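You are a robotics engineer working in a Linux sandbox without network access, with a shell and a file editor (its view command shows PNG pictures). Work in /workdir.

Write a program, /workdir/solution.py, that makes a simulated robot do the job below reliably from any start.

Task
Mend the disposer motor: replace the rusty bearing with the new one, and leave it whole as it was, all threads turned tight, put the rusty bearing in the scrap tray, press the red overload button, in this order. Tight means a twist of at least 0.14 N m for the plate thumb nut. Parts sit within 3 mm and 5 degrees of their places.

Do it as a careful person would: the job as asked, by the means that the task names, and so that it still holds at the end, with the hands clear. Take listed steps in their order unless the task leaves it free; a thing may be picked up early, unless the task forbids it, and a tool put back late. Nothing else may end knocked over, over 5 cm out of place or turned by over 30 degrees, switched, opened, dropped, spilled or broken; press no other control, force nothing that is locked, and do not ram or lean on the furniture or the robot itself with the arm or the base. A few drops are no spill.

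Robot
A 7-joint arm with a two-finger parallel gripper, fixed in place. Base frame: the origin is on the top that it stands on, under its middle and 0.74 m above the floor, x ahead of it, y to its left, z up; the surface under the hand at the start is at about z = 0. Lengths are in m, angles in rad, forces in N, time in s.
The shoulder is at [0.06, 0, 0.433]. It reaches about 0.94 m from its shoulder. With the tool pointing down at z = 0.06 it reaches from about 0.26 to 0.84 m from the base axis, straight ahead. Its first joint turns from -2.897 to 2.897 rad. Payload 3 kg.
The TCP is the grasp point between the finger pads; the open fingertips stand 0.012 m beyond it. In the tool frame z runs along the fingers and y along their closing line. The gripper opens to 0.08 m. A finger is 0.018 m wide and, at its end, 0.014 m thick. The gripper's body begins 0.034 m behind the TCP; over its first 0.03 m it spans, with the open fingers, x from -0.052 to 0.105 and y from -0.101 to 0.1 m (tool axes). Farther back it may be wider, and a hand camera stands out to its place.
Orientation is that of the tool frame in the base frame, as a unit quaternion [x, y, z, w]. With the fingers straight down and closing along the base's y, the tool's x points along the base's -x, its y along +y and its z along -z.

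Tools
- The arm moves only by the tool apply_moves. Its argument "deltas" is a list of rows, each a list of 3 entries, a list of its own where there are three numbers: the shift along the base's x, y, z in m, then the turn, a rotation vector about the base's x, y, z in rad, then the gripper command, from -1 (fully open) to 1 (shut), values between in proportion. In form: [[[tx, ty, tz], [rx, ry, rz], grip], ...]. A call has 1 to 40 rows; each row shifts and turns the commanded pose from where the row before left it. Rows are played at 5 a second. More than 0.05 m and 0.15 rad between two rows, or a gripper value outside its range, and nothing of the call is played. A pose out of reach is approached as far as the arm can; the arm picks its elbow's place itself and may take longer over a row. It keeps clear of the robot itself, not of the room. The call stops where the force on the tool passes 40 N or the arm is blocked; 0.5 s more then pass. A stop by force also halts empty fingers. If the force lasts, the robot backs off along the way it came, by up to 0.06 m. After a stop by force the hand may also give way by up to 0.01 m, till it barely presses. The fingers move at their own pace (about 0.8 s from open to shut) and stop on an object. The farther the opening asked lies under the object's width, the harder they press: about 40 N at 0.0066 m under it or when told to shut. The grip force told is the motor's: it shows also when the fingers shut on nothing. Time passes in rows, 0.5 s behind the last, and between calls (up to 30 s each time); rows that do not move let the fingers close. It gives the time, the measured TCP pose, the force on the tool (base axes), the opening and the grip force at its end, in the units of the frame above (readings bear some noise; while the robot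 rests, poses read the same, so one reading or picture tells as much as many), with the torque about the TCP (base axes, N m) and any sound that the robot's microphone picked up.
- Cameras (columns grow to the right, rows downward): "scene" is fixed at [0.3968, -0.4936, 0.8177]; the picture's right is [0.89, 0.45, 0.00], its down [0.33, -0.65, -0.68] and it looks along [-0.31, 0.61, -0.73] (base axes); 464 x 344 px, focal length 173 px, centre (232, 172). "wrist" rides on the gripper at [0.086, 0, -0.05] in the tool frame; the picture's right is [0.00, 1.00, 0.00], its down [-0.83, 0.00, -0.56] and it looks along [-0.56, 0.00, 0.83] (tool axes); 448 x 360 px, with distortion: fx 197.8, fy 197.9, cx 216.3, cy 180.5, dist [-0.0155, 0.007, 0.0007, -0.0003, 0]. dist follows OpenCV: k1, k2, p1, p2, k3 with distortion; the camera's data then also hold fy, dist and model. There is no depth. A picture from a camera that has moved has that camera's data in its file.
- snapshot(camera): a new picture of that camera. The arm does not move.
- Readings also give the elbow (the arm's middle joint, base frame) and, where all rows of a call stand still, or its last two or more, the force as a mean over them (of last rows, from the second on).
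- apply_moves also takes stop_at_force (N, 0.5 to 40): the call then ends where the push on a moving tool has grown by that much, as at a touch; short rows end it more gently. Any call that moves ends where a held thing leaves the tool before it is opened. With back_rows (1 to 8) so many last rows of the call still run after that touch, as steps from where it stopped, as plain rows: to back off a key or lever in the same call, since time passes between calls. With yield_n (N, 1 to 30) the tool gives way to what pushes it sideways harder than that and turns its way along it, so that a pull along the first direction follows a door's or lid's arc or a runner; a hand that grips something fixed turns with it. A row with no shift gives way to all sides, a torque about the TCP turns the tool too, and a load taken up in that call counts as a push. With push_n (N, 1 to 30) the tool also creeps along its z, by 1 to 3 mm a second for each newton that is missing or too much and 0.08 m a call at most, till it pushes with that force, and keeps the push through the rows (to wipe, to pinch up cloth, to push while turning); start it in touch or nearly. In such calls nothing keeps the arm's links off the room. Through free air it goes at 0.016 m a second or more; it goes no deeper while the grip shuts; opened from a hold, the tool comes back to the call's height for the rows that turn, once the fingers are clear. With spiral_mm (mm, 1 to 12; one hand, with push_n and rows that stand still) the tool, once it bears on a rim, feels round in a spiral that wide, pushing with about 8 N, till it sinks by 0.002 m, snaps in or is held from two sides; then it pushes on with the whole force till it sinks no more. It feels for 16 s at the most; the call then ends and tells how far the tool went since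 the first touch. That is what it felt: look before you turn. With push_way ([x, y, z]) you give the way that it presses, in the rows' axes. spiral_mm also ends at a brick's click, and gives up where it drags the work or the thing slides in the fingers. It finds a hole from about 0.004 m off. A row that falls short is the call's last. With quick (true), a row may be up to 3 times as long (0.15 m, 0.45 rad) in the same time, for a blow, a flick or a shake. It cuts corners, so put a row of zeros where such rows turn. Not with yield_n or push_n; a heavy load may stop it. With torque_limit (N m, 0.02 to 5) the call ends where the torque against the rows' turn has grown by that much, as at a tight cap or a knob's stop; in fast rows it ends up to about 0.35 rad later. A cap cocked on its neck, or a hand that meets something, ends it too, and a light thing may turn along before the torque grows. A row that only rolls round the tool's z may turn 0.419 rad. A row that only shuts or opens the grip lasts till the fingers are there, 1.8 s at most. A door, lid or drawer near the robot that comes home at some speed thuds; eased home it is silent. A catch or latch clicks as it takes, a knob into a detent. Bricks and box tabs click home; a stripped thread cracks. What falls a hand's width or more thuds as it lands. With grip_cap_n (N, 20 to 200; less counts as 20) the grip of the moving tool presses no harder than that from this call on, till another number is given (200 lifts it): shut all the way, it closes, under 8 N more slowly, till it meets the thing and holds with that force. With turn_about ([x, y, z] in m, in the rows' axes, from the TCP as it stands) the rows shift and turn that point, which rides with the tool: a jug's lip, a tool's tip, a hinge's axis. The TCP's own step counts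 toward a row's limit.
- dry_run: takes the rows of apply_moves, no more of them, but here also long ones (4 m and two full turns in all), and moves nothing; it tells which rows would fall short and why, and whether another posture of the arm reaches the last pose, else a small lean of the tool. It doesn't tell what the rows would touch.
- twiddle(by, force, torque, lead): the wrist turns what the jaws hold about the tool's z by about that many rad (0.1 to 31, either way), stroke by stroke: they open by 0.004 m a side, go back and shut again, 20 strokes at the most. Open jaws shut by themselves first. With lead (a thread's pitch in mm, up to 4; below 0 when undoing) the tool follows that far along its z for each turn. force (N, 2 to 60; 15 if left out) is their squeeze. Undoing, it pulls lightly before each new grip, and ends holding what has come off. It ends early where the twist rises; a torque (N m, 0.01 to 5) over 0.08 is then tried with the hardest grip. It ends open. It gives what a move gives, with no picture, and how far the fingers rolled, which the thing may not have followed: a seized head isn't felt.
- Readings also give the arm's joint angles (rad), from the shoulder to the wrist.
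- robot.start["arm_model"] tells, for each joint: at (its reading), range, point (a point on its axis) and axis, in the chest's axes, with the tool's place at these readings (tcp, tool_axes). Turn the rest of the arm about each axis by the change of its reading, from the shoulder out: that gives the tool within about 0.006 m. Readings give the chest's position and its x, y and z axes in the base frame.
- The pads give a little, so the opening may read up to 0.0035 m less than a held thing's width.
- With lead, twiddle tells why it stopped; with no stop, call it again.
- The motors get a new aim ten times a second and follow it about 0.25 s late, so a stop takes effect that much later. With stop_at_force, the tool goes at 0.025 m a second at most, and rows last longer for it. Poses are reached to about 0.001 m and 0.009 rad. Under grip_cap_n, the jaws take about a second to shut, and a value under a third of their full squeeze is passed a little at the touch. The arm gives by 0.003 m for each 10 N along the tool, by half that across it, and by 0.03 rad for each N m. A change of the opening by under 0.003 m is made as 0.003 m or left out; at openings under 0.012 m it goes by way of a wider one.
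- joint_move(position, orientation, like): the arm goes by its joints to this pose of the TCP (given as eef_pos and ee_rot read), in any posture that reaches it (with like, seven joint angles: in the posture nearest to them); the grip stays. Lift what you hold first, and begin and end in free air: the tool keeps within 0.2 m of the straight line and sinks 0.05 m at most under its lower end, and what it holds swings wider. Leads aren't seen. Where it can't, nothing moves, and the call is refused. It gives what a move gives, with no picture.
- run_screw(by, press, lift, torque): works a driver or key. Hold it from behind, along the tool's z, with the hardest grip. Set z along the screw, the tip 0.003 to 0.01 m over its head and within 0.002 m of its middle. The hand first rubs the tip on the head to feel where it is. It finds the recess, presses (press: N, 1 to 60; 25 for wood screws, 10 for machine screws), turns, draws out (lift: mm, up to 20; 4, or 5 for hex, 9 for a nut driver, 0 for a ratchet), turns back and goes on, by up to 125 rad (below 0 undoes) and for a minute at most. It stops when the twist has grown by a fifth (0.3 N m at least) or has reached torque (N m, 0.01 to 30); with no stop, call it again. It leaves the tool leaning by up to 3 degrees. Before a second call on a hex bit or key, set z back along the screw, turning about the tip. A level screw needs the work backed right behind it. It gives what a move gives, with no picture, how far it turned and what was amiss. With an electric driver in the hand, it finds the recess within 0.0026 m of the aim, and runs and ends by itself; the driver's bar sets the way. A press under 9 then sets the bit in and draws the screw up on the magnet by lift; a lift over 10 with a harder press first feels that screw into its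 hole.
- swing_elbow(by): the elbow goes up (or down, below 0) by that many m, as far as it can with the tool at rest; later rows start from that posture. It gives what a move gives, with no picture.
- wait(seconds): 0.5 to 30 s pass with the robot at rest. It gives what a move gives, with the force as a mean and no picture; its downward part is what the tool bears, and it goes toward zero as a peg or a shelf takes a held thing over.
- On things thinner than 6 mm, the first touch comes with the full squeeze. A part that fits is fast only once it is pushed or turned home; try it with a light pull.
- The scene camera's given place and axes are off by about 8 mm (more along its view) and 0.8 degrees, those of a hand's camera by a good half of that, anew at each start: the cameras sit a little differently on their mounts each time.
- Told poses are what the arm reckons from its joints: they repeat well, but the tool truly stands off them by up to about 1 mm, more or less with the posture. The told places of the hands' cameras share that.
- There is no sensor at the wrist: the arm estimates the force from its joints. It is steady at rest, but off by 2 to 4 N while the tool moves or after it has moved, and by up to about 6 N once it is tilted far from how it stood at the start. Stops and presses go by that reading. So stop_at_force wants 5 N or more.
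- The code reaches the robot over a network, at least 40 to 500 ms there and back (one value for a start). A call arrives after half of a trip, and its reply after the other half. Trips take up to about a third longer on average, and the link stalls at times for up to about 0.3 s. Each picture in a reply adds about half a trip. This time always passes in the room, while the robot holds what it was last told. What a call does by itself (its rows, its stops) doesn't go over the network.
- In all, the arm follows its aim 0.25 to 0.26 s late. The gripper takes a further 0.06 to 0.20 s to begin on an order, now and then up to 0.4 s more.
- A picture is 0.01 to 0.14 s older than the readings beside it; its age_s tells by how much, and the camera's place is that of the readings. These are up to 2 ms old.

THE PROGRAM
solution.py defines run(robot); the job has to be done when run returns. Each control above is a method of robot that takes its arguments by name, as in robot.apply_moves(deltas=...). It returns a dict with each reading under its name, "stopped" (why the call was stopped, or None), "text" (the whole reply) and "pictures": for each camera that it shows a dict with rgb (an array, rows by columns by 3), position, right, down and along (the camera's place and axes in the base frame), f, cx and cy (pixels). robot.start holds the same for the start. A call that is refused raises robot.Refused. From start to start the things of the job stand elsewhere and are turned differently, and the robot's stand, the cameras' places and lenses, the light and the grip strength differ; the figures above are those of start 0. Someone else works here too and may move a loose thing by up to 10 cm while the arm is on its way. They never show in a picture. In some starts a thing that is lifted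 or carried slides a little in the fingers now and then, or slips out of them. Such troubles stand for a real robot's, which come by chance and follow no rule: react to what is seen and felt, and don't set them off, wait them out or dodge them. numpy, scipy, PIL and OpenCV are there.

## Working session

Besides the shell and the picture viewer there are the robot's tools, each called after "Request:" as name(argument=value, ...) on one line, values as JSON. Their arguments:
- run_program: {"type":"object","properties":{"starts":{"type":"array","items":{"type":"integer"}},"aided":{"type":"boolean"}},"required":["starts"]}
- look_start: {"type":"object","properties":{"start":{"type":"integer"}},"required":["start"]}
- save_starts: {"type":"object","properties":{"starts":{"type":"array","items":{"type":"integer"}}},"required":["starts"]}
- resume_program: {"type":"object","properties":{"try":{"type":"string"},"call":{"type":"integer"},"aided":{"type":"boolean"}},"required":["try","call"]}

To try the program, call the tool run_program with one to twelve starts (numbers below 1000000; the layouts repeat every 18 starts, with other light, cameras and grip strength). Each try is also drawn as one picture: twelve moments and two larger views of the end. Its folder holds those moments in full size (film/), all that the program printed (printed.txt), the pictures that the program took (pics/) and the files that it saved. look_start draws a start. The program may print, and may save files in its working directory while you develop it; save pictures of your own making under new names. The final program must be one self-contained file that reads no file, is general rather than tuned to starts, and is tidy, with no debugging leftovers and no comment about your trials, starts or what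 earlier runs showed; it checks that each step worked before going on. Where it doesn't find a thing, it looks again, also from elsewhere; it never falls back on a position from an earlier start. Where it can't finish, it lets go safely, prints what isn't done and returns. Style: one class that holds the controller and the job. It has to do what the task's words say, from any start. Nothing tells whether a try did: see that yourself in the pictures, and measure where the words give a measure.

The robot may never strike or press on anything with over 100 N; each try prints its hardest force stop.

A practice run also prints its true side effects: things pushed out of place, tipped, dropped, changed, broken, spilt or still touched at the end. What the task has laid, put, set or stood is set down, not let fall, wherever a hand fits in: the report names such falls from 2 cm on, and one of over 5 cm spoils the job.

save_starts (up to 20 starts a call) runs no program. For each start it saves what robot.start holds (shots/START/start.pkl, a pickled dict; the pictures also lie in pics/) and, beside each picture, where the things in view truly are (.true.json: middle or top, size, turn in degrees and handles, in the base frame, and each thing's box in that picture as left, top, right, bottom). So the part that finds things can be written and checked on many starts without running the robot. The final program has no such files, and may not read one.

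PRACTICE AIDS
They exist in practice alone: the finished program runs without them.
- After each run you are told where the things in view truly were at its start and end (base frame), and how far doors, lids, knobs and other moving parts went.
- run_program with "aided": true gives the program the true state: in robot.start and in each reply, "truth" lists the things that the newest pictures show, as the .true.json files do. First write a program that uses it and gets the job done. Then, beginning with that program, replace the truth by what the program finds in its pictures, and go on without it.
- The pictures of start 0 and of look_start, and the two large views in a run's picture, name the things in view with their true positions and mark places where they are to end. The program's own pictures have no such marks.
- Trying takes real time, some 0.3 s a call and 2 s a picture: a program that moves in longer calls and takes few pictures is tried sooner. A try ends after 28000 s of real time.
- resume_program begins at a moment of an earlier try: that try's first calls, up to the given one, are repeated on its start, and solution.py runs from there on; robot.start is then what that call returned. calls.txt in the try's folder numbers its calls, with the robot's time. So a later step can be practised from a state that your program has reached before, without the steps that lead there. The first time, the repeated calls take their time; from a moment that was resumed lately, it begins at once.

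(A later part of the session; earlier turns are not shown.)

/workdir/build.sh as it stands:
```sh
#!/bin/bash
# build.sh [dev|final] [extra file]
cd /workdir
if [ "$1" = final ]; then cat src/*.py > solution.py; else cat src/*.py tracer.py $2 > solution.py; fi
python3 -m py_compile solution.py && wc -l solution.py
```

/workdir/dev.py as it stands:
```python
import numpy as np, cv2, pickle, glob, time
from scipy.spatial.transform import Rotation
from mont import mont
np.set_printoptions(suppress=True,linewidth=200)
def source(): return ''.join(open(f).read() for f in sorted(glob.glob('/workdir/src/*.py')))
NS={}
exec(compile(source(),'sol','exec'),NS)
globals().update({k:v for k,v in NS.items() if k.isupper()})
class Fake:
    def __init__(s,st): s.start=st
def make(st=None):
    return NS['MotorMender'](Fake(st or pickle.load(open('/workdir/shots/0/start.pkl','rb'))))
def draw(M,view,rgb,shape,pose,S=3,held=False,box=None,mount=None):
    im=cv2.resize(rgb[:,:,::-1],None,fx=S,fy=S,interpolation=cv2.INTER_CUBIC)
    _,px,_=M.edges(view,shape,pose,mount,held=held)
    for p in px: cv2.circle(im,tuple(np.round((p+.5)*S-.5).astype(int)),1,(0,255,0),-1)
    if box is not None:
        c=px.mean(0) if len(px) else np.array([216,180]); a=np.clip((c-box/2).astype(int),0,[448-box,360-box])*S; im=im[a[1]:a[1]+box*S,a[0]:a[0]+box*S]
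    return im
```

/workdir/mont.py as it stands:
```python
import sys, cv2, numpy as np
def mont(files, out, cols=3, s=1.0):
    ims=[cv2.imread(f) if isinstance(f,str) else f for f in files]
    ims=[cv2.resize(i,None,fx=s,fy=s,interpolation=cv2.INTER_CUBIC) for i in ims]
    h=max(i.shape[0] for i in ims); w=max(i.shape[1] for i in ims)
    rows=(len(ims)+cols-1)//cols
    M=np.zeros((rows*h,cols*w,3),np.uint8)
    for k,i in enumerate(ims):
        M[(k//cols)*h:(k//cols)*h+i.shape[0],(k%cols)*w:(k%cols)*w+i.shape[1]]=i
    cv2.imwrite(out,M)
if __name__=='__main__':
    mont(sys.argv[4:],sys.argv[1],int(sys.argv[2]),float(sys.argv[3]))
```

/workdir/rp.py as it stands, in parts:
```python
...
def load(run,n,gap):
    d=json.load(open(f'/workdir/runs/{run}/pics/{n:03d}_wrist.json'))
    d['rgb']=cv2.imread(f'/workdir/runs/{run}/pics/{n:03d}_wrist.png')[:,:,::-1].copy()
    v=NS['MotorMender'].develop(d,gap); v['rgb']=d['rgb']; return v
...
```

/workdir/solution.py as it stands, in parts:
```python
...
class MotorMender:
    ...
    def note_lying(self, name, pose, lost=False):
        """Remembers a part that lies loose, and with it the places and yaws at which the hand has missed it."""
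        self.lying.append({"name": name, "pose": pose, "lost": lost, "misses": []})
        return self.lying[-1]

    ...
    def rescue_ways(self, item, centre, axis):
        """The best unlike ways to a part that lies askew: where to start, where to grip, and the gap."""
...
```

```bash
cd /workdir && cat > t82.py <<'EOF'
from dev import *
import dev, time
OLD={}; exec(compile(open('solution_v55.py').read(),'old','exec'),OLD)
st=pickle.load(open('/workdir/shots/0/start.pkl','rb'))
rng=np.random.default_rng(1); same=0; n=0; tt=[]
for k in range(60):
    Ms=[OLD['MotorMender'](Fake(st)), make()]
    motor=np.array([rng.uniform(.39,.55),rng.uniform(-.1,.3),0,rng.uniform(-.3,.3),0,0])
    name=rng.choice(["near nut","collar","new bearing"]); a=rng.uniform(0,6.28)
    r=rng.choice([0.03,0.065,0.095,0.11,0.14,0.2]); z=0.12 if r<.08 else 0.023 if r<.1 else 0.006
    c=np.r_[motor[:2]+r*np.array([np.cos(a),np.sin(a)]),z]
    t=rng.choice([0,0.4,1.57]); b=rng.uniform(0,6.28); ax=np.array([np.sin(t)*np.cos(b),np.sin(t)*np.sin(b),np.cos(t)])
    out=[]
    for M in Ms:
        M.motor=motor; M.calibrated=True; M.fitted={}; M.head_room=lambda p:0.2
        it=M.note_lying(name,np.r_[c[:2],0,0,0,0],lost=True)
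        t0=time.time(); w=M.rescue_ways(it,c,ax); tt.append(time.time()-t0)
        out.append([tuple(np.round(s,4))+(round(g,4),) for _,s,g in w if abs(s[4]-0.48)>1e-6])
    m=min(map(len,out)); n+=1; ok=out[0][:m]==out[1][:m]; same+=ok
    if not ok or len(out[1])<0.8*len(out[0]): print(k,name,np.round(c,3),len(out[0]),len(out[1]),[i for i in range(m) if out[0][i]!=out[1][i]][:3])
print(same,n,np.max(tt[::2]),np.max(tt[1::2]))
EOF
python3 t82.py; ./build.sh final; awk 'length>120' solution.py | wc -l; sed -n '/def rescue_ways/,/return ways/p' solution.py; python3 -m pyflakes solution.py 2>&1 | head
```

```text
24 near nut [0.266 0.185 0.006] 41 39 [10, 11, 12]
59 60 0.8238539695739746 0.9554684162139893
1833 solution.py
0
    def rescue_ways(self, item, centre, axis):
        """The best unlike ways to a part that lies askew: where to start, where to grip, and the gap."""
        if item["name"] == "plate" and axis[2] < np.cos(0.3):
            return self.plate_ways(centre, axis)
        over_motor = centre[2] > 0.1
        lift = (0, 0, PARTS[item["name"]]["grasp"] - FINGERTIP)
        rated, ways = [], []
        for merit, tip, yaw, gap in self.rescue_grips(item, centre, axis):
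            if merit > -0.03:
                for lean in (0.0,) if over_motor else LEANS + STEEP_LEANS:
                    stance = self.grasping(item["name"], tip - lift, yaw, lean)
                    rated.append((0.003 * abs(lean) + 0.02 * self.meets_stand(stance) - merit, tip, stance, gap))
        for _, tip, stance, gap in sorted(rated, key=lambda entry: entry[0]):
            yaw, lean = stance[3:]
            if len(ways) <= 40 and all(abs(yaw - way[1][3]) > 0.25 or lean != way[1][4] for way in ways):
                start = stance - np.r_[self.attitude(yaw, lean).apply([0, 0, RUN_UP]), 0, 0]
                start[2] = max(start[2], (TRANSIT - 0.01) * over_motor)
                wrist = self.wrist(start)
                if lean and self.polar(wrist)[0] > NEAREST and self.head_room(wrist) < min(self.head_room(tip), 0.04):
                    continue
                if over_motor or self.clearance(stance, 0) > 0.003 and self.clearance(start) > MARGIN:
                    ways.append((start, stance, gap))
        return ways
python3.13: No module named pyflakes
```

```bash
cd /workdir && cp solution.py solution_v56.py && rm -rf src_v56 && cp -r src src_v56 && grep -c "tracer\|truth\|open(" solution.py
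```

```text
0
```

Request:
run_program(starts=[148,149,150,151,152,153,154,155,156,157,158,159])

```text
start 148: the program ran to its end; ended at 1224 s after 645 calls; force stops 0; side effects: none; picture: runs/059_start148/film.png
truly, at the start (base frame, m): jammed disposer motor middle [0.183, 0.42, 0.083], turned 59.0 degrees; new bearing middle [-0.057, 0.262, 0.01], turned 17.0 degrees; motor end plate middle [0.183, 0.42, 0.16], turned 59.0 degrees; plate thumb nut middle [0.148, 0.361, 0.16], turned 59.0 degrees; plate thumb nut middle [0.219, 0.479, 0.16], turned 59.0 degrees; jam scrap top [0.348, 0.56, 0.004], turned 64.0 degrees; grinding chamber leaflet middle [-0.081, 0.738, 0.813], turned 45.0 degrees
truly, at the end (base frame, m): jammed disposer motor middle [0.184, 0.419, 0.083], turned 59.0 degrees; motor end plate middle [0.184, 0.42, 0.16], turned 58.0 degrees; plate thumb nut middle [0.148, 0.36, 0.16], turned 65.0 degrees; plate thumb nut middle [0.22, 0.478, 0.16], turned 155.0 degrees; rusty bearing middle [0.348, 0.56, 0.01], turned -6.0 degrees; jam scrap top [0.348, 0.56, 0.004], turned 64.0 degrees; red overload button middle [0.244, 0.418, 0.153], slid to -0.0 (shut 0.0, open 0.004); scrap tray middle [0.348, 0.56, 0.011], turned 64.0 degrees
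truly, parts that move: red overload button slides from 0 (shut) to 4 (open) mm: -0 at the start, -0 to 4 on the way, -0 at the end
The motor is mended, the rusty bearing is scrapped and the button is pressed.

start 149: the program ran to its end; ended at 1018 s after 627 calls; force stops 0; side effects: none; picture: runs/059_start149/film.png
truly, at the start (base frame, m): jammed disposer motor middle [0.251, 0.47, 0.083], turned 54.0 degrees; new bearing middle [0.061, 0.25, 0.01], turned 56.0 degrees; motor end plate middle [0.251, 0.47, 0.16], turned 54.0 degrees; plate thumb nut middle [0.211, 0.414, 0.16], turned 54.0 degrees; plate thumb nut middle [0.292, 0.526, 0.16], turned 54.0 degrees; jam scrap top [0.419, 0.623, 0.004], turned 36.0 degrees; red overload button middle [0.311, 0.464, 0.153], slid to -0.0 (shut 0.0, open 0.004)
truly, at the end (base frame, m): jammed disposer motor middle [0.252, 0.47, 0.083], turned 54.0 degrees; motor end plate middle [0.253, 0.47, 0.16], turned 54.0 degrees; plate thumb nut middle [0.211, 0.414, 0.16], turned -77.0 degrees; plate thumb nut middle [0.293, 0.526, 0.16], turned -36.0 degrees; rusty bearing middle [0.419, 0.623, 0.01], turned -26.0 degrees; jam scrap top [0.419, 0.623, 0.004], turned 36.0 degrees; red overload button middle [0.312, 0.463, 0.153], slid to -0.0 (shut 0.0, open 0.004); scrap tray middle [0.419, 0.623, 0.011], turned 36.0 degrees; disposer motor leaflet middle [0.192, 0.833, 0.133], turned 45.0 degrees
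truly, parts that move: red overload button slides from 0 (shut) to 4 (open) mm: -0 at the start, -0 to 4 on the way, -0 at the end
The motor is mended, the rusty bearing is scrapped and the button is pressed.

start 150: the program ran to its end; ended at 1005 s after 621 calls; force stops 0; side effects: none; picture: runs/059_start150/film.png
truly, at the start (base frame, m): jammed disposer motor middle [0.175, 0.466, 0.083], turned -14.0 degrees; new bearing middle [0.044, 0.246, 0.01], turned 24.0 degrees; motor end plate middle [0.175, 0.466, 0.16], turned -14.0 degrees; plate thumb nut middle [0.107, 0.482, 0.16], turned -14.0 degrees; plate thumb nut middle [0.242, 0.45, 0.16], turned -14.0 degrees; jam scrap top [0.364, 0.692, 0.004], turned 55.0 degrees; red overload button middle [0.192, 0.408, 0.153], slid to -0.0 (shut 0.0, open 0.004); grinding chamber leaflet middle [-0.01, 0.809, 0.813], turned 45.0 degrees
truly, at the end (base frame, m): jammed disposer motor middle [0.175, 0.466, 0.083], turned -14.0 degrees; motor end plate middle [0.175, 0.466, 0.16], turned -14.0 degrees; plate thumb nut middle [0.108, 0.482, 0.16], turned -102.0 degrees; plate thumb nut middle [0.242, 0.449, 0.16], turned 170.0 degrees; rusty bearing middle [0.366, 0.692, 0.01], turned -28.0 degrees; jam scrap top [0.364, 0.692, 0.004], turned 55.0 degrees; red overload button middle [0.191, 0.408, 0.153], slid to -0.0 (shut 0.0, open 0.004); spare bearing tray middle [0.044, 0.246, 0.006], turned 24.0 degrees; blue work t-shirt middle [-0.089, 0.586, 0.04], its own corners (two of the hem, then the upper outer ends) [[-0.013, 0.496, 0.002], [-0.11, 0.58, 0.002], [0.056, 0.588, 0.002], [-0.087, 0.485, 0.001]], the middle of its top edge [-0.166, 0.697, 0.005], 13% lying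 open
truly, parts that move: red overload button slides from 0 (shut) to 4 (open) mm: -0 at the start, -0 to 4 on the way, -0 at the end
The motor is mended, the rusty bearing is scrapped and the button is pressed.

start 151: the program ran to its end; ended at 1123 s after 653 calls; force stops 0; side effects: none; picture: runs/059_start151/film.png
truly, at the start (base frame, m): jammed disposer motor middle [0.505, 0.115, 0.083], turned -5.0 degrees; motor end plate middle [0.505, 0.115, 0.16], turned -5.0 degrees; plate thumb nut middle [0.436, 0.12, 0.16], turned -5.0 degrees; plate thumb nut middle [0.574, 0.109, 0.16], turned -5.0 degrees; jam scrap top [0.779, 0.049, 0.004], turned 31.0 degrees; red overload button middle [0.531, 0.06, 0.153], slid to -0.0 (shut 0.0, open 0.004)
truly, at the end (base frame, m): jammed disposer motor middle [0.505, 0.115, 0.083], turned -5.0 degrees; motor end plate middle [0.506, 0.116, 0.16], turned -5.0 degrees; plate thumb nut middle [0.437, 0.121, 0.16], turned -63.0 degrees; plate thumb nut middle [0.574, 0.109, 0.16], turned 98.0 degrees; rusty bearing middle [0.78, 0.05, 0.01], turned -68.0 degrees; jam scrap top [0.779, 0.049, 0.004], turned 31.0 degrees; red overload button middle [0.531, 0.061, 0.153], slid to -0.0 (shut 0.0, open 0.004); scrap tray middle [0.779, 0.049, 0.011], turned 31.0 degrees; spare bearing tray middle [0.284, 0.132, 0.006], turned -34.0 degrees; disposer motor leaflet middle [0.757, 0.336, 0.133], turned 0.0 degrees; blue work t-shirt middle [0.402, 0.377, 0.04], its own corners (two of the hem, then the upper outer ends) [[0.392, 0.26, 0.002], [0.383, 0.388, 0.002], [0.506, 0.276, 0.002], [0.331, 0.304, 0.001]], the middle of its top edge [0.426, 0.51, 0.005], 13% lying open
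truly, parts that move: red overload button slides from 0 (shut) to 4 (open) mm: -0 at the start, -0 to 4 on the way, -0 at the end
The motor is mended, the rusty bearing is scrapped and the button is pressed.

start 152: the program ran to its end; ended at 1120 s after 612 calls; force stops 0; side effects: none; picture: runs/059_start152/film.png
truly, at the start (base frame, m): jammed disposer motor middle [0.523, 0.099, 0.083], turned -55.0 degrees; new bearing middle [0.239, 0.109, 0.01], turned -17.0 degrees; motor end plate middle [0.523, 0.099, 0.16], turned -55.0 degrees; plate thumb nut middle [0.483, 0.155, 0.16], turned -55.0 degrees; plate thumb nut middle [0.563, 0.043, 0.16], turned -55.0 degrees; jam scrap top [0.753, 0.209, 0.004], turned 5.0 degrees; red overload button middle [0.498, 0.044, 0.153], slid to -0.0 (shut 0.0, open 0.004)
truly, at the end (base frame, m): jammed disposer motor middle [0.522, 0.099, 0.083], turned -55.0 degrees; motor end plate middle [0.523, 0.1, 0.16], turned -55.0 degrees; plate thumb nut middle [0.483, 0.155, 0.16], turned 149.0 degrees; plate thumb nut middle [0.562, 0.042, 0.16], turned -11.0 degrees; rusty bearing middle [0.753, 0.21, 0.01], turned -51.0 degrees; jam scrap top [0.753, 0.209, 0.004], turned 5.0 degrees; red overload button middle [0.497, 0.044, 0.153], slid to -0.0 (shut 0.0, open 0.004); spare bearing tray middle [0.239, 0.109, 0.006], turned -17.0 degrees; scrap tray middle [0.753, 0.209, 0.011], turned 5.0 degrees
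truly, parts that move: red overload button slides from 0 (shut) to 4 (open) mm: -0 at the start, -0 to 4 on the way, -0 at the end
The motor is mended, the rusty bearing is scrapped and the button is pressed.

start 153: the program ran to its end; ended at 1120 s after 676 calls; force stops 0; side effects: none; picture: runs/059_start153/film.png
truly, at the start (base frame, m): jammed disposer motor middle [0.411, -0.142, 0.083], turned -64.0 degrees; new bearing middle [0.3, 0.056, 0.01], turned -16.0 degrees; motor end plate middle [0.411, -0.142, 0.16], turned -64.0 degrees; plate thumb nut middle [0.381, -0.08, 0.16], turned -64.0 degrees; plate thumb nut middle [0.442, -0.203, 0.16], turned -64.0 degrees; jam scrap top [0.627, -0.295, 0.004], turned -14.0 degrees; red overload button middle [0.378, -0.191, 0.153], slid to -0.0 (shut 0.0, open 0.004)
truly, at the end (base frame, m): jammed disposer motor middle [0.41, -0.142, 0.083], turned -64.0 degrees; motor end plate middle [0.41, -0.141, 0.16], turned -64.0 degrees; plate thumb nut middle [0.38, -0.08, 0.16], turned -5.0 degrees; plate thumb nut middle [0.44, -0.204, 0.16], turned -19.0 degrees; rusty bearing middle [0.627, -0.295, 0.01], turned -79.0 degrees; jam scrap top [0.627, -0.295, 0.004], turned -14.0 degrees; red overload button middle [0.376, -0.192, 0.153], slid to -0.0 (shut 0.0, open 0.004); spare bearing tray middle [0.3, 0.056, 0.006], turned -16.0 degrees; scrap tray middle [0.627, -0.295, 0.011], turned -14.0 degrees
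truly, parts that move: red overload button slides from 0 (shut) to 4 (open) mm: -0 at the start, -0 to 4 on the way, -0 at the end
The motor is mended, the rusty bearing is scrapped and the button is pressed.

start 154: the program ran to its end; ended at 1130 s after 567 calls; force stops 0; side effects: none; picture: runs/059_start154/film.png
truly, at the start (base frame, m): jammed disposer motor middle [0.399, 0.15, 0.083], turned -6.0 degrees; new bearing middle [0.204, 0.156, 0.01], turned -4.0 degrees; motor end plate middle [0.399, 0.15, 0.16], turned -6.0 degrees; plate thumb nut middle [0.33, 0.157, 0.16], turned -6.0 degrees; plate thumb nut middle [0.467, 0.143, 0.16], turned -6.0 degrees; jam scrap top [0.629, 0.212, 0.004], turned -47.0 degrees; red overload button middle [0.423, 0.095, 0.153], slid to -0.0 (shut 0.0, open 0.004)
truly, at the end (base frame, m): jammed disposer motor middle [0.399, 0.151, 0.083], turned -6.0 degrees; new bearing middle [0.677, 0.101, 0.008], turned 80.0 degrees; motor end plate middle [0.612, 0.03, 0.01], turned 59.0 degrees; rusty bearing middle [0.622, -0.083, 0.006], turned -69.0 degrees; jam scrap top [0.629, 0.212, 0.004], turned -47.0 degrees; scrap tray middle [0.629, 0.212, 0.011], turned -47.0 degrees; disposer motor leaflet middle [0.718, 0.423, 0.133], turned 2.0 degrees
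truly, parts that move: red overload button slides from 0 (shut) to 4 (open) mm: -0 at the start, -0 to -0 on the way, -0 at the end
Stopped because the new bearing does not lie flat. Not done: fit the new bearing; fit the collar; fit the plate; fit the near nut; fit the far nut; put the rusty bearing in the scrap tray; press the overload button

start 155: the program ran to its end; ended at 1297 s after 794 calls; force stops 0; side effects: none; picture: runs/059_start155/film.png
truly, at the start (base frame, m): jammed disposer motor middle [0.276, 0.47, 0.083], turned 65.0 degrees; new bearing middle [-0.009, 0.279, 0.01], turned 51.0 degrees; motor end plate middle [0.276, 0.47, 0.16], turned 65.0 degrees; plate thumb nut middle [0.246, 0.408, 0.16], turned 65.0 degrees; plate thumb nut middle [0.306, 0.532, 0.16], turned 65.0 degrees; jam scrap top [0.432, 0.621, 0.004], turned 45.0 degrees
truly, at the end (base frame, m): jammed disposer motor middle [0.276, 0.47, 0.083], turned 64.0 degrees; motor end plate middle [0.276, 0.471, 0.16], turned 65.0 degrees; plate thumb nut middle [0.246, 0.408, 0.16], turned 53.0 degrees; plate thumb nut middle [0.306, 0.532, 0.16], turned 164.0 degrees; rusty bearing middle [0.432, 0.621, 0.01], turned -11.0 degrees; jam scrap top [0.432, 0.621, 0.004], turned 45.0 degrees; red overload button middle [0.336, 0.475, 0.153], slid to -0.0 (shut 0.0, open 0.004); scrap tray middle [0.432, 0.621, 0.011], turned 45.0 degrees
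truly, parts that move: red overload button slides from 0 (shut) to 4 (open) mm: -0 at the start, -0 to 4 on the way, -0 at the end
The motor is mended, the rusty bearing is scrapped and the button is pressed.

start 156: the program ran to its end; ended at 1078 s after 626 calls; force stops 0; side effects: none; picture: runs/059_start156/film.png
truly, at the start (base frame, m): jammed disposer motor middle [0.493, 0.15, 0.083], turned -37.0 degrees; new bearing middle [0.204, 0.082, 0.01], turned -17.0 degrees; motor end plate middle [0.493, 0.15, 0.16], turned -37.0 degrees; plate thumb nut middle [0.438, 0.192, 0.16], turned -37.0 degrees; plate thumb nut middle [0.548, 0.109, 0.16], turned -37.0 degrees; jam scrap top [0.77, 0.131, 0.004], turned 36.0 degrees; red overload button middle [0.486, 0.091, 0.153], slid to -0.0 (shut 0.0, open 0.004)
truly, at the end (base frame, m): jammed disposer motor middle [0.493, 0.149, 0.083], turned -37.0 degrees; motor end plate middle [0.494, 0.15, 0.16], turned -37.0 degrees; plate thumb nut middle [0.438, 0.191, 0.16], turned -13.0 degrees; plate thumb nut middle [0.548, 0.108, 0.16], turned -165.0 degrees; rusty bearing middle [0.771, 0.131, 0.009], turned -57.0 degrees; jam scrap top [0.77, 0.131, 0.004], turned 36.0 degrees; red overload button middle [0.486, 0.09, 0.153], slid to -0.0 (shut 0.0, open 0.004); spare bearing tray middle [0.204, 0.082, 0.006], turned -17.0 degrees; scrap tray middle [0.77, 0.131, 0.011], turned 36.0 degrees
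truly, parts that move: red overload button slides from 0 (shut) to 4 (open) mm: -0 at the start, -0 to 4 on the way, -0 at the end
The motor is mended, the rusty bearing is scrapped and the button is pressed.

start 157: the program ran to its end; ended at 1123 s after 654 calls; force stops 1, the hardest at 40 N; side effects: none; picture: runs/059_start157/film.png
truly, at the start (base frame, m): jammed disposer motor middle [0.407, 0.145, 0.083], turned 2.0 degrees; new bearing middle [0.198, 0.175, 0.01], turned 3.0 degrees; motor end plate middle [0.407, 0.145, 0.16], turned 2.0 degrees; plate thumb nut middle [0.476, 0.148, 0.16], turned 2.0 degrees; jam scrap top [0.65, 0.169, 0.004], turned 8.0 degrees; red overload button middle [0.438, 0.095, 0.153], slid to -0.0 (shut 0.0, open 0.004)
truly, at the end (base frame, m): jammed disposer motor middle [0.407, 0.145, 0.083], turned 2.0 degrees; motor end plate middle [0.407, 0.146, 0.16], turned 2.0 degrees; plate thumb nut middle [0.338, 0.144, 0.16], turned -95.0 degrees; plate thumb nut middle [0.476, 0.147, 0.16], turned -79.0 degrees; rusty bearing middle [0.652, 0.17, 0.01], turned -51.0 degrees; jam scrap top [0.651, 0.169, 0.004], turned 8.0 degrees; red overload button middle [0.438, 0.094, 0.153], slid to -0.0 (shut 0.0, open 0.004); scrap tray middle [0.651, 0.169, 0.011], turned 8.0 degrees; spare bearing tray middle [0.198, 0.175, 0.006], turned 3.0 degrees
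truly, parts that move: red overload button slides from 0 (shut) to 4 (open) mm: -0 at the start, -0 to 4 on the way, -0 at the end
The motor is mended, the rusty bearing is scrapped and the button is pressed.

start 158: the program ran to its end; ended at 1232 s after 717 calls; force stops 0; side effects: none; picture: runs/059_start158/film.png
truly, at the start (base frame, m): jammed disposer motor middle [0.516, 0.197, 0.083], turned 19.0 degrees; motor end plate middle [0.516, 0.197, 0.16], turned 19.0 degrees; plate thumb nut middle [0.451, 0.174, 0.16], turned 19.0 degrees; plate thumb nut middle [0.582, 0.22, 0.16], turned 19.0 degrees; jam scrap top [0.774, 0.2, 0.004], turned -38.0 degrees; red overload button middle [0.562, 0.158, 0.153], slid to -0.0 (shut 0.0, open 0.004)
truly, at the end (base frame, m): jammed disposer motor middle [0.516, 0.196, 0.083], turned 19.0 degrees; motor end plate middle [0.517, 0.196, 0.16], turned 19.0 degrees; plate thumb nut middle [0.451, 0.173, 0.16], turned -32.0 degrees; plate thumb nut middle [0.581, 0.219, 0.16], turned 125.0 degrees; rusty bearing middle [0.774, 0.199, 0.01], turned -56.0 degrees; jam scrap top [0.774, 0.2, 0.004], turned -38.0 degrees; red overload button middle [0.561, 0.157, 0.153], slid to -0.0 (shut 0.0, open 0.004); scrap tray middle [0.774, 0.2, 0.011], turned -38.0 degrees; disposer motor leaflet middle [0.742, 0.468, 0.133], turned 1.0 degrees
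truly, parts that move: red overload button slides from 0 (shut) to 4 (open) mm: -0 at the start, -0 to 4 on the way, -0 at the end
The motor is mended, the rusty bearing is scrapped and the button is pressed.

start 159: the program ran to its end; ended at 990 s after 592 calls; force stops 0; side effects: none; picture: runs/059_start159/film.png
truly, at the start (base frame, m): jammed disposer motor middle [0.563, 0.109, 0.083], turned 44.0 degrees; new bearing middle [0.299, 0.119, 0.01], turned 27.0 degrees; motor end plate middle [0.563, 0.109, 0.16], turned 44.0 degrees; plate thumb nut middle [0.514, 0.061, 0.16], turned 44.0 degrees; plate thumb nut middle [0.613, 0.157, 0.16], turned 44.0 degrees; jam scrap top [0.793, 0.153, 0.004], turned 19.0 degrees; red overload button middle [0.621, 0.093, 0.153], slid to -0.0 (shut 0.0, open 0.004)
truly, at the end (base frame, m): jammed disposer motor middle [0.563, 0.11, 0.083], turned 45.0 degrees; motor end plate middle [0.564, 0.11, 0.16], turned 45.0 degrees; plate thumb nut middle [0.514, 0.061, 0.16], turned -179.0 degrees; plate thumb nut middle [0.612, 0.158, 0.16], turned -104.0 degrees; rusty bearing middle [0.793, 0.153, 0.01], turned 123.0 degrees; jam scrap top [0.793, 0.153, 0.004], turned 19.0 degrees; red overload button middle [0.621, 0.094, 0.153], slid to -0.0 (shut 0.0, open 0.004); scrap tray middle [0.793, 0.153, 0.011], turned 19.0 degrees; disposer motor leaflet middle [0.789, 0.379, 0.133], turned -2.0 degrees
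truly, parts that move: red overload button slides from 0 (shut) to 4 (open) mm: -0 at the start, -0 to 4 on the way, -0 at the end
The motor is mended, the rusty bearing is scrapped and the button is pressed.
```

```bash
cd /workdir && ls runs/059_start154/pics | tail -75 | tr '\n' ' '; echo; tail -150 runs/059_start154/calls.txt | awk '{printf "%s:%s:%s ", $1,$2,substr($4,1,4)}'; echo; cat t72.py t73.py; grep -v "apply_moves$\|snapshot$" runs/059_start157/calls.txt | head -40
```

```text
433_wrist.png 435_wrist.json 435_wrist.png 441_wrist.json 441_wrist.png 443_wrist.json 443_wrist.png 447_wrist.json 447_wrist.png 449_wrist.json 449_wrist.png 452_wrist.json 452_wrist.png 459_wrist.json 459_wrist.png 478_wrist.json 478_wrist.png 480_wrist.json 480_wrist.png 482_wrist.json 482_wrist.png 488_wrist.json 488_wrist.png 492_wrist.json 492_wrist.png 494_wrist.json 494_wrist.png 497_wrist.json 497_wrist.png 504_wrist.json 504_wrist.png 522_wrist.json 522_wrist.png 524_wrist.json 524_wrist.png 526_wrist.json 526_wrist.png 532_wrist.json 532_wrist.png 534_wrist.json 534_wrist.png 538_wrist.json 538_wrist.png 540_wrist.json 540_wrist.png 542_wrist.json 542_wrist.png 550_wrist.json 550_wrist.png 566_wrist.json 566_wrist.png 568_wrist.json 568_wrist.png 570_wrist.json 570_wrist.png 577_wrist.json 577_wrist.png 581_wrist.json 581_wrist.png 583_wrist.json 583_wrist.png 585_wrist.json 585_wrist.png 592_wrist.json 592_wrist.png 610_wrist.json 610_wrist.png 612_wrist.json 612_wrist.png 614_wrist.json 614_wrist.png 620_wrist.json 620_wrist.png 622_wrist.json 622_wrist.png 
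418:825.0:dry_ 419:827.6:appl 420:830.8:appl 421:832.4:appl 422:835.0:appl 423:836.9:appl 424:839.2:appl 425:839.5:snap 426:840.9:appl 427:841.2:snap 428:842.9:appl 429:843.2:snap 430:852.8:appl 431:853.1:dry_ 432:855.7:appl 433:856.0:dry_ 434:858.0:appl 435:858.3:snap 436:860.9:appl 437:862.6:appl 438:865.1:appl 439:865.4:snap 440:866.8:appl 441:867.0:snap 442:868.6:appl 443:868.9:snap 444:878.2:appl 445:878.6:dry_ 446:882.2:appl 447:882.5:dry_ 448:889.8:appl 449:891.2:appl 450:891.5:snap 451:892.9:appl 452:894.1:appl 453:898.2:appl 454:900.2:appl 455:903.6:appl 456:906.7:appl 457:907.9:appl 458:908.2:dry_ 459:910.8:appl 460:911.1:dry_ 461:913.7:appl 462:916.7:appl 463:918.3:appl 464:920.9:appl 465:922.7:appl 466:925.1:appl 467:925.4:snap 468:926.7:appl 469:927.0:snap 470:928.6:appl 471:928.9:snap 472:939.0:appl 473:939.4:dry_ 474:941.9:appl 475:942.2:dry_ 476:944.3:appl 477:944.5:snap 478:946.2:appl 479:946.5:snap 480:949.2:appl 481:951.0:appl 482:953.4:appl 483:953.7:snap 484:955.1:appl 485:955.5:snap 486:957.0:appl 487:957.3:snap 488:966.2:appl 489:966.5:dry_ 490:968.5:appl 491:968.9:dry_ 492:976.4:appl 493:977.8:appl 494:978.1:snap 495:979.5:appl 496:983.8:appl 497:985.8:appl 498:988.9:appl 499:991.9:appl 500:993.2:appl 501:993.5:dry_ 502:996.1:appl 503:996.4:dry_ 504:999.0:appl 505:1001.9:appl 506:1003.5:appl 507:1006.1:appl 508:1007.9:appl 509:1010.2:appl 510:1010.5:snap 511:1011.9:appl 512:1012.2:snap 513:1013.9:appl 514:1014.2:snap 515:1024.4:appl 516:1024.8:dry_ 517:1027.4:appl 518:1027.7:dry_ 519:1029.6:appl 520:1029.9:snap 521:1032.5:appl 522:1034.4:appl 523:1036.8:appl 524:1037.0:snap 525:1038.4:appl 526:1038.7:snap 527:1041.0:appl 528:1041.3:snap 529:1052.7:appl 530:1053.0:dry_ 531:1058.2:appl 532:1058.5:dry_ 533:1065.8:appl 534:1067.2:appl 535:1067.6:snap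 536:1069.1:appl 537:1070.4:appl 538:1074.6:appl 539:1076.6:appl 540:1080.0:appl 541:1083.0:appl 542:1084.2:appl 543:1084.5:dry_ 544:1089.3:appl 545:1089.6:dry_ 546:1092.2:appl 547:1095.2:appl 548:1097.0:appl 549:1099.6:appl 550:1101.4:appl 551:1104.1:appl 552:1104.3:snap 553:1105.7:appl 554:1106.0:snap 555:1107.5:appl 556:1107.8:snap 557:1116.2:appl 558:1116.5:dry_ 559:1119.1:appl 560:1119.4:dry_ 561:1121.4:appl 562:1121.7:snap 563:1123.3:appl 564:1123.6:snap 565:1126.4:appl 566:1128.0:appl 567:1129.6:appl 
import sys,glob,json,numpy as np,cv2
from mont import mont
ims=[]
for run in sorted(glob.glob(f'runs/{sys.argv[1]}_start*')):
    fs=sorted(glob.glob(run+'/pics/*_wrist.json'),key=lambda f:int(f.split('/')[-1].split('_')[0]))
    J=[json.load(open(f)) for f in fs]; N=[int(f.split('/')[-1].split('_')[0]) for f in fs]
    down=[n for n,j in zip(N,J) if j['along'][2]<-0.995 and j['position'][2]>0.25]
    calls=[l.split() for l in open(run+'/calls.txt')]
    from collections import Counter
    print(run,len(fs),'straight-down views:',down,dict(Counter(c[-1] for c in calls)))
    im=cv2.imread(fs[-2][:-4]+'png'); cv2.putText(im,run.split('start')[1],(5,25),0,0.9,(0,255,255),2); ims.append(im)
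mont(ims,'/tmp/a.png',4,0.8)
import sys,glob,json,numpy as np,cv2
from mont import mont
def around(run,ns,before=2,after=2):
    fs=sorted(glob.glob(f'runs/{run}/pics/*_wrist.png'),key=lambda f:int(f.split('/')[-1].split('_')[0]))
    N=[int(f.split('/')[-1].split('_')[0]) for f in fs]; out=[]
    for n in ns:
        k=N.index(n)
        for i in (k-2,k-1,k+1,k+3):
            im=cv2.imread(fs[i]); cv2.putText(im,run.split('start')[1]+':'+str(N[i]),(5,25),0,0.9,(0,255,255),2); out.append(im)
    return out
if __name__=='__main__':
    mont(around('055_start124',[305])+around('055_start131',[359])+around('055_start132',[252,284]),'/tmp/a.png',4,0.8)
    mont(around('055_start127',[280,312,390]),'/tmp/b.png',4,0.8)
88 159.9 s dry_run
90 165.7 s dry_run
169 309.9 s dry_run
171 315.9 s dry_run
192 344.5 s swing_elbow
194 348.8 s joint_move
203 371.1 s dry_run
205 376.2 s dry_run
218 393.2 s dry_run
220 398.5 s dry_run
243 433.8 s dry_run
245 437.6 s dry_run
261 463.6 s dry_run
263 466.9 s dry_run
271 478.1 s dry_run
273 482.1 s dry_run
286 496.2 s dry_run
288 502.3 s dry_run
296 513.3 s dry_run
298 514.6 s dry_run
323 544.7 s dry_run
325 547.8 s dry_run
349 578.9 s dry_run
351 582.0 s dry_run
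356 587.0 s dry_run
358 588.8 s dry_run
385 625.4 s dry_run
387 627.7 s dry_run
480 806.7 s twiddle
490 837.9 s twiddle
500 867.9 s twiddle
507 874.6 s dry_run
509 877.4 s dry_run
598 1039.4 s twiddle
608 1065.4 s twiddle
615 1071.5 s dry_run
617 1073.5 s dry_run
632 1090.5 s dry_run
634 1093.3 s dry_run
```

View /workdir/runs/059_start154/film.png

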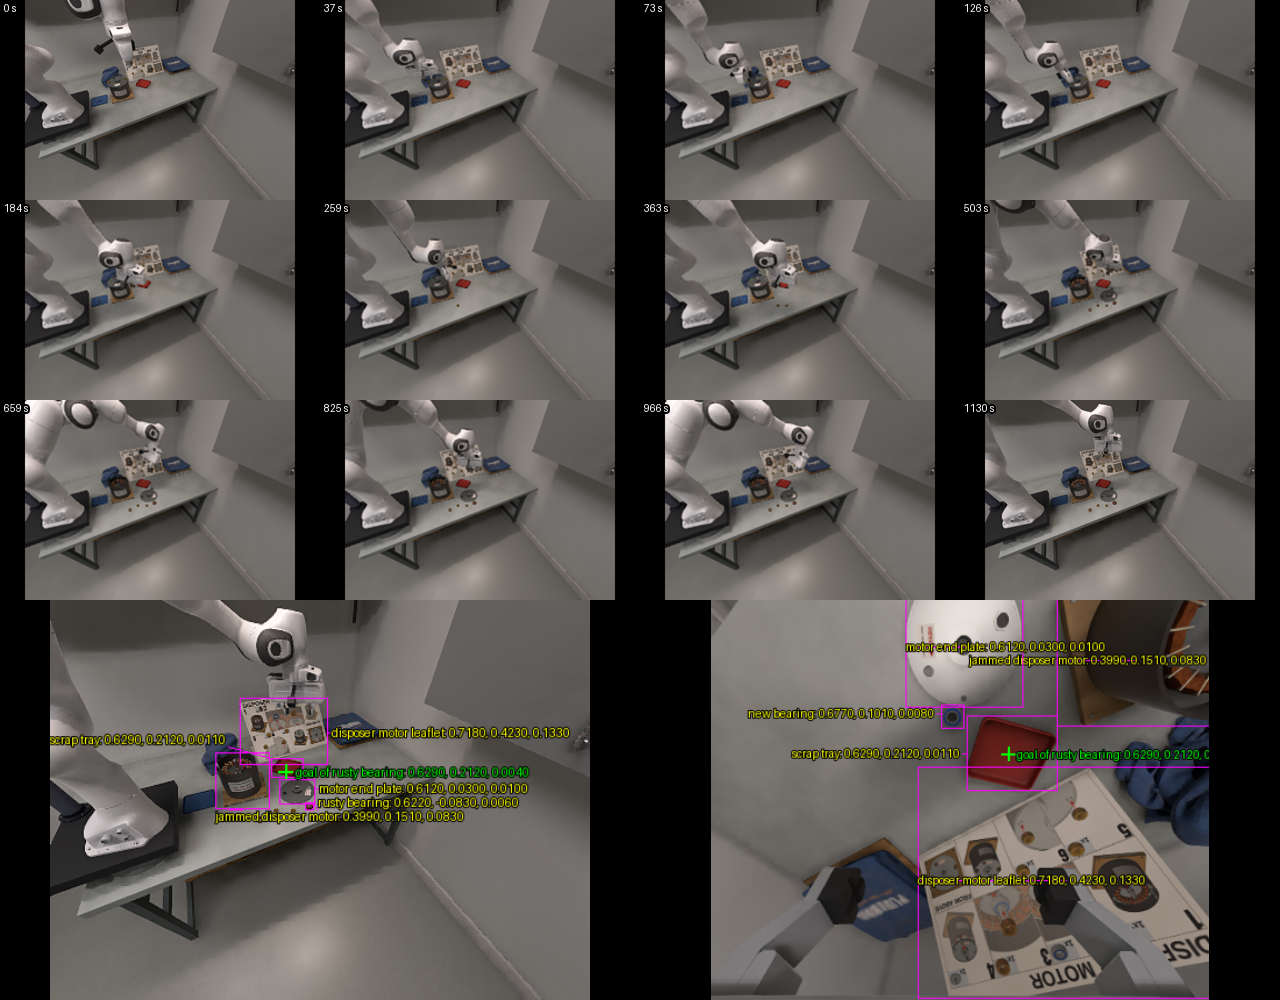

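```bash
cd /workdir && cat > t83.py <<'EOF'
import sys,glob,json,numpy as np,cv2
from mont import mont
run=sys.argv[1]; a,b=int(sys.argv[2]),int(sys.argv[3])
fs=sorted(glob.glob(f'runs/{run}/pics/*_wrist.png'),key=lambda f:int(f.split('/')[-1].split('_')[0]))
out=[]
for f in fs:
    n=int(f.split('/')[-1].split('_')[0])
    if a<=n<=b:
        j=json.load(open(f[:-3]+'json')); im=cv2.imread(f)
        cv2.putText(im,"%d %s"%(n,np.round(j['position'],2).tolist()),(5,25),0,0.7,(0,255,255),2); out.append(im)
print(len(out)); mont(out,'/tmp/a.png',int(sys.argv[4]) if len(sys.argv)>4 else 6,float(sys.argv[5]) if len(sys.argv)>5 else 0.6)
EOF
python3 t83.py 059_start154 150 400; sed -n '/def free_spots/,/^    def [a-z]/p' src/30_find.py
```

```text
32
    def free_spots(self, name):
        """Places on the bench for a part, the best first: near the motor, in easy reach, clear of everything."""
        points = self.bench["points"]
        half = MOTOR_RADIUS if name == "plate" else 0.025
        reach = np.linalg.norm(points - SHOULDER, axis=1)
        away = np.linalg.norm(points - self.motor[:2], axis=1)
        sideways = np.abs((points - self.motor[:2]) @ self.heading(self.polar(self.motor)[1] + np.pi / 2))
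        room = np.minimum(self.bench["room"], self.bench["inside"] - 0.005) - half
        cost = (np.abs(away - 0.215) + 0.3 * np.abs(reach - 0.5) + 3 * np.maximum(0.34 - reach, 0)
                - 0.7 * np.minimum(self.bench["inside"] - half, 0.07)
                - np.minimum(self.bench["elbow room"], 0.2) - 2 * np.minimum(sideways, 0.14))
        taken = [(item["pose"][:2], item["name"]) for item in self.lying]
        if name != "plate":
            if self.fitted.get("plate") and "new bearing" not in self.fitted.values():
                taken += [(spot, "plate") for spot in self.free_spots("plate")[:1]]
            cost += sum(0.4 * np.linalg.norm(points - place, axis=1) for place, other in taken if other == "plate")
        for place, other in taken:
            size = MOTOR_RADIUS if other == "plate" else 0.025
            room = np.minimum(room, np.linalg.norm(points - place, axis=1) - size - half)
        usable = (room > 0.006) & (reach > 0.3) & (reach < 0.72) & (away > 0.19) & (self.bench["elbow room"] > 0.11)
        spots = []
        for spot in points[usable][np.argsort((cost - 3 * np.minimum(room, 0.02))[usable])]:
            if len(spots) < 6 and all(np.linalg.norm(spot - other) > 0.04 for other in spots):
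                yaws = self.wrist_yaws(spot, np.arange(0, 6.28, 0.4))
                if any(self.clearance(np.r_[spot, PARTS[name]["grasp"], yaw, 0]) > 0.02 for yaw in yaws):
                    spots.append(spot)
        return spots

    def survey(self):
```

View /tmp/a.png

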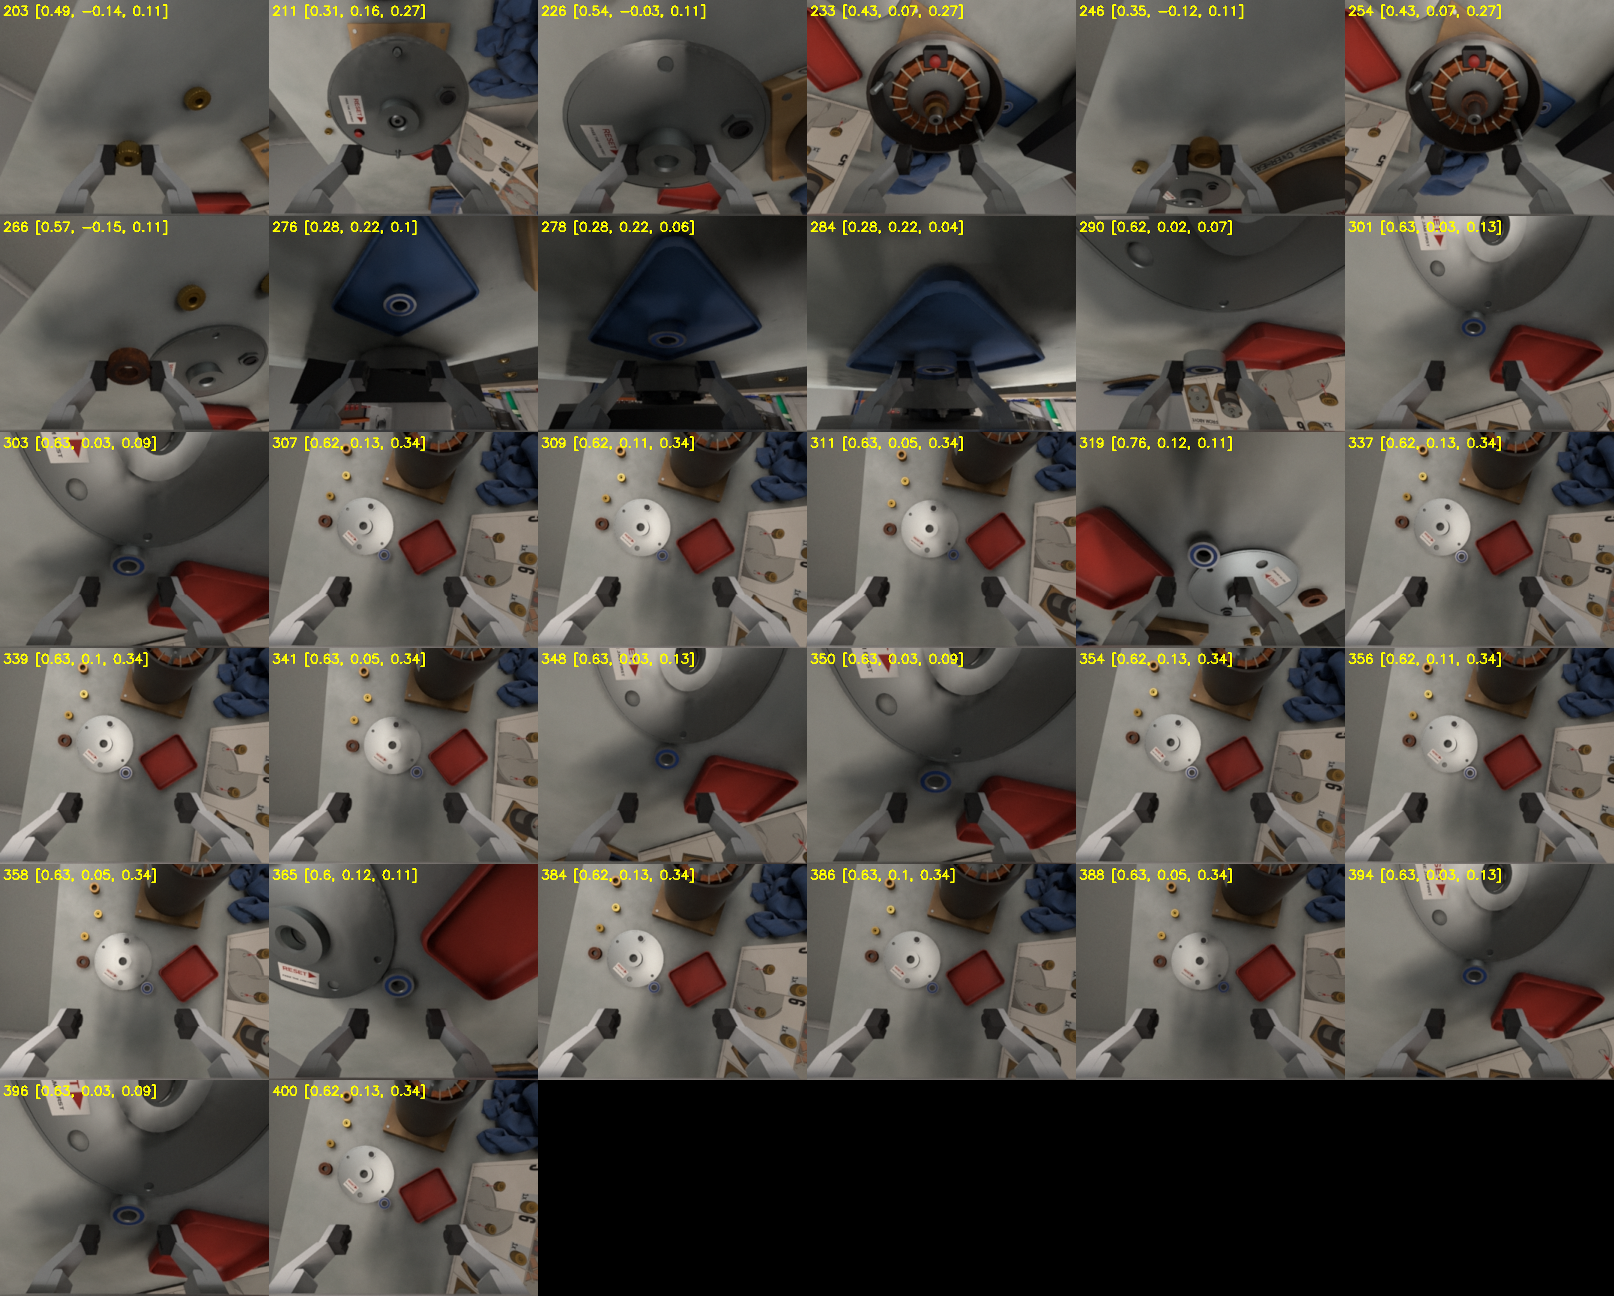

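```bash
cd /workdir && cat rp.py | head -40; sed -n '/def develop/,/^    def [a-z]/p' src/20_vision.py; cat runs/059_start154/pics/266_wrist.json; ls runs/059_start157; cat runs/059_start157/printed.txt; sed -n 165,300p runs/059_start157/calls.txt | awk '{printf "%s:%s:%s ", $1,$2,substr($4,1,4)}'
```

```text
from dev import *
import json
def load(run,n,gap):
    d=json.load(open(f'/workdir/runs/{run}/pics/{n:03d}_wrist.json'))
    d['rgb']=cv2.imread(f'/workdir/runs/{run}/pics/{n:03d}_wrist.png')[:,:,::-1].copy()
    v=NS['MotorMender'].develop(d,gap); v['rgb']=d['rgb']; return v
def mount(run):
    l=open(f'/workdir/runs/{run}/log.txt').read().strip().split('\n')[-1]
    return np.array([float(x) for x in l.split('[')[1].strip(']').split()])
    def develop(picture, gap=0.08):
        """A picture with its colour cast removed, as Lab and as hue and saturation."""
        rgb = picture["rgb"].astype(np.float32) / 255
        soft = cv2.GaussianBlur(rgb, (0, 0), 1.5)[::3, ::3].reshape(-1, 3)
        top = soft.max(1)
        grey = soft[(top > 0.15) & (top < 0.95) & (top - soft.min(1) < 0.3 * top)]
        if len(grey) > 200:
            rgb = rgb / np.median(grey / grey.mean(1, keepdims=True), axis=0).astype(np.float32)
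        rgb = np.clip(rgb, 0, 1)
        hsv = cv2.cvtColor(cv2.GaussianBlur(rgb, (0, 0), 0.7), cv2.COLOR_RGB2HSV)
        return {
            "lab": cv2.GaussianBlur(cv2.cvtColor(rgb, cv2.COLOR_RGB2Lab), (0, 0), 0.6),
            "hsv": hsv,
            "axes": Rotation.from_matrix(
                np.column_stack([picture[k] for k in ("right", "down", "along")])).as_matrix(),
            "origin": np.array(picture["position"], float),
            "focal": (picture["f"], picture.get("fy", picture["f"])),
            "centre": (picture["cx"], picture["cy"]),
            "dist": picture.get("dist", np.zeros(5)),
            "gap": gap,
        }

    def camera(self, view, mount=None):
{"position": [0.569, -0.1481, 0.1067], "right": [-0.785, 0.6195, -0.0021], "down": [0.5101, 0.6483, 0.5653], "along": [0.3515, 0.4427, -0.8249], "f": 197.8, "cx": 216.3, "cy": 180.5, "fy": 197.9, "dist": [-0.0155, 0.007, 0.0007, -0.0003, 0], "model": "radial", "age_s": 0.035}calls.txt
film
film.png
pics
printed.txt
solution.py
The motor is mended, the rusty bearing is scrapped and the button is pressed.
165:306.1:appl 166:307.5:appl 167:308.7:appl 168:309.8:appl 169:309.9:dry_ 170:315.8:appl 171:315.9:dry_ 172:318.3:appl 173:318.3:snap 174:319.4:appl 175:321.7:appl 176:323.1:appl 177:325.5:appl 178:327.1:appl 179:329.0:appl 180:329.1:snap 181:330.4:appl 182:331.4:appl 183:332.4:appl 184:334.5:appl 185:335.5:appl 186:336.5:appl 187:337.4:appl 188:339.0:appl 189:340.8:appl 190:342.2:appl 191:343.6:appl 192:344.5:swin 193:346.0:appl 194:348.8:join 195:350.5:appl 196:352.5:appl 197:352.6:snap 198:354.0:appl 199:354.0:snap 200:355.5:appl 201:355.5:snap 202:371.1:appl 203:371.1:dry_ 204:376.1:appl 205:376.2:dry_ 206:377.4:appl 207:378.6:appl 208:378.7:snap 209:379.8:appl 210:380.7:appl 211:381.7:appl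 212:382.7:appl 213:386.4:appl 214:387.4:appl 215:390.6:appl 216:392.2:appl 217:393.1:appl 218:393.2:dry_ 219:398.4:appl 220:398.5:dry_ 221:400.8:appl 222:403.6:appl 223:405.0:appl 224:407.4:appl 225:408.9:appl 226:411.1:appl 227:411.1:snap 228:412.6:appl 229:412.6:snap 230:414.1:appl 231:414.1:snap 232:417.2:appl 233:421.2:appl 234:421.2:snap 235:422.3:appl 236:423.2:appl 237:424.2:appl 238:427.6:appl 239:428.6:appl 240:430.3:appl 241:432.7:appl 242:433.6:appl 243:433.8:dry_ 244:437.6:appl 245:437.6:dry_ 246:440.0:appl 247:440.1:snap 248:441.1:appl 249:443.6:appl 250:445.0:appl 251:447.4:appl 252:448.8:appl 253:451.7:appl 254:451.8:snap 255:452.8:appl 256:453.8:appl 257:458.0:appl 258:459.5:appl 259:462.5:appl 260:463.5:appl 261:463.6:dry_ 262:466.8:appl 263:466.9:dry_ 264:469.2:appl 265:469.3:snap 266:470.3:appl 267:472.9:appl 268:474.3:appl 269:476.7:appl 270:477.8:appl 271:478.1:dry_ 272:482.1:appl 273:482.1:dry_ 274:483.9:appl 275:483.9:snap 276:485.0:appl 277:485.1:snap 278:486.1:appl 279:488.3:appl 280:489.2:appl 281:490.2:appl 282:491.2:appl 283:492.8:appl 284:492.8:snap 285:496.1:appl 286:496.2:dry_ 287:502.2:appl 288:502.3:dry_ 289:504.6:appl 290:504.7:snap 291:505.8:appl 292:508.4:appl 293:509.9:appl 294:512.1:appl 295:513.2:appl 296:513.3:dry_ 297:514.5:appl 298:514.6:dry_ 299:516.3:appl 300:516.4:snap 
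```

```bash
cd /workdir && python3 t83.py 059_start157 200 440 6 0.6 && cp /tmp/a.png /tmp/b.png
```

```text
39
```

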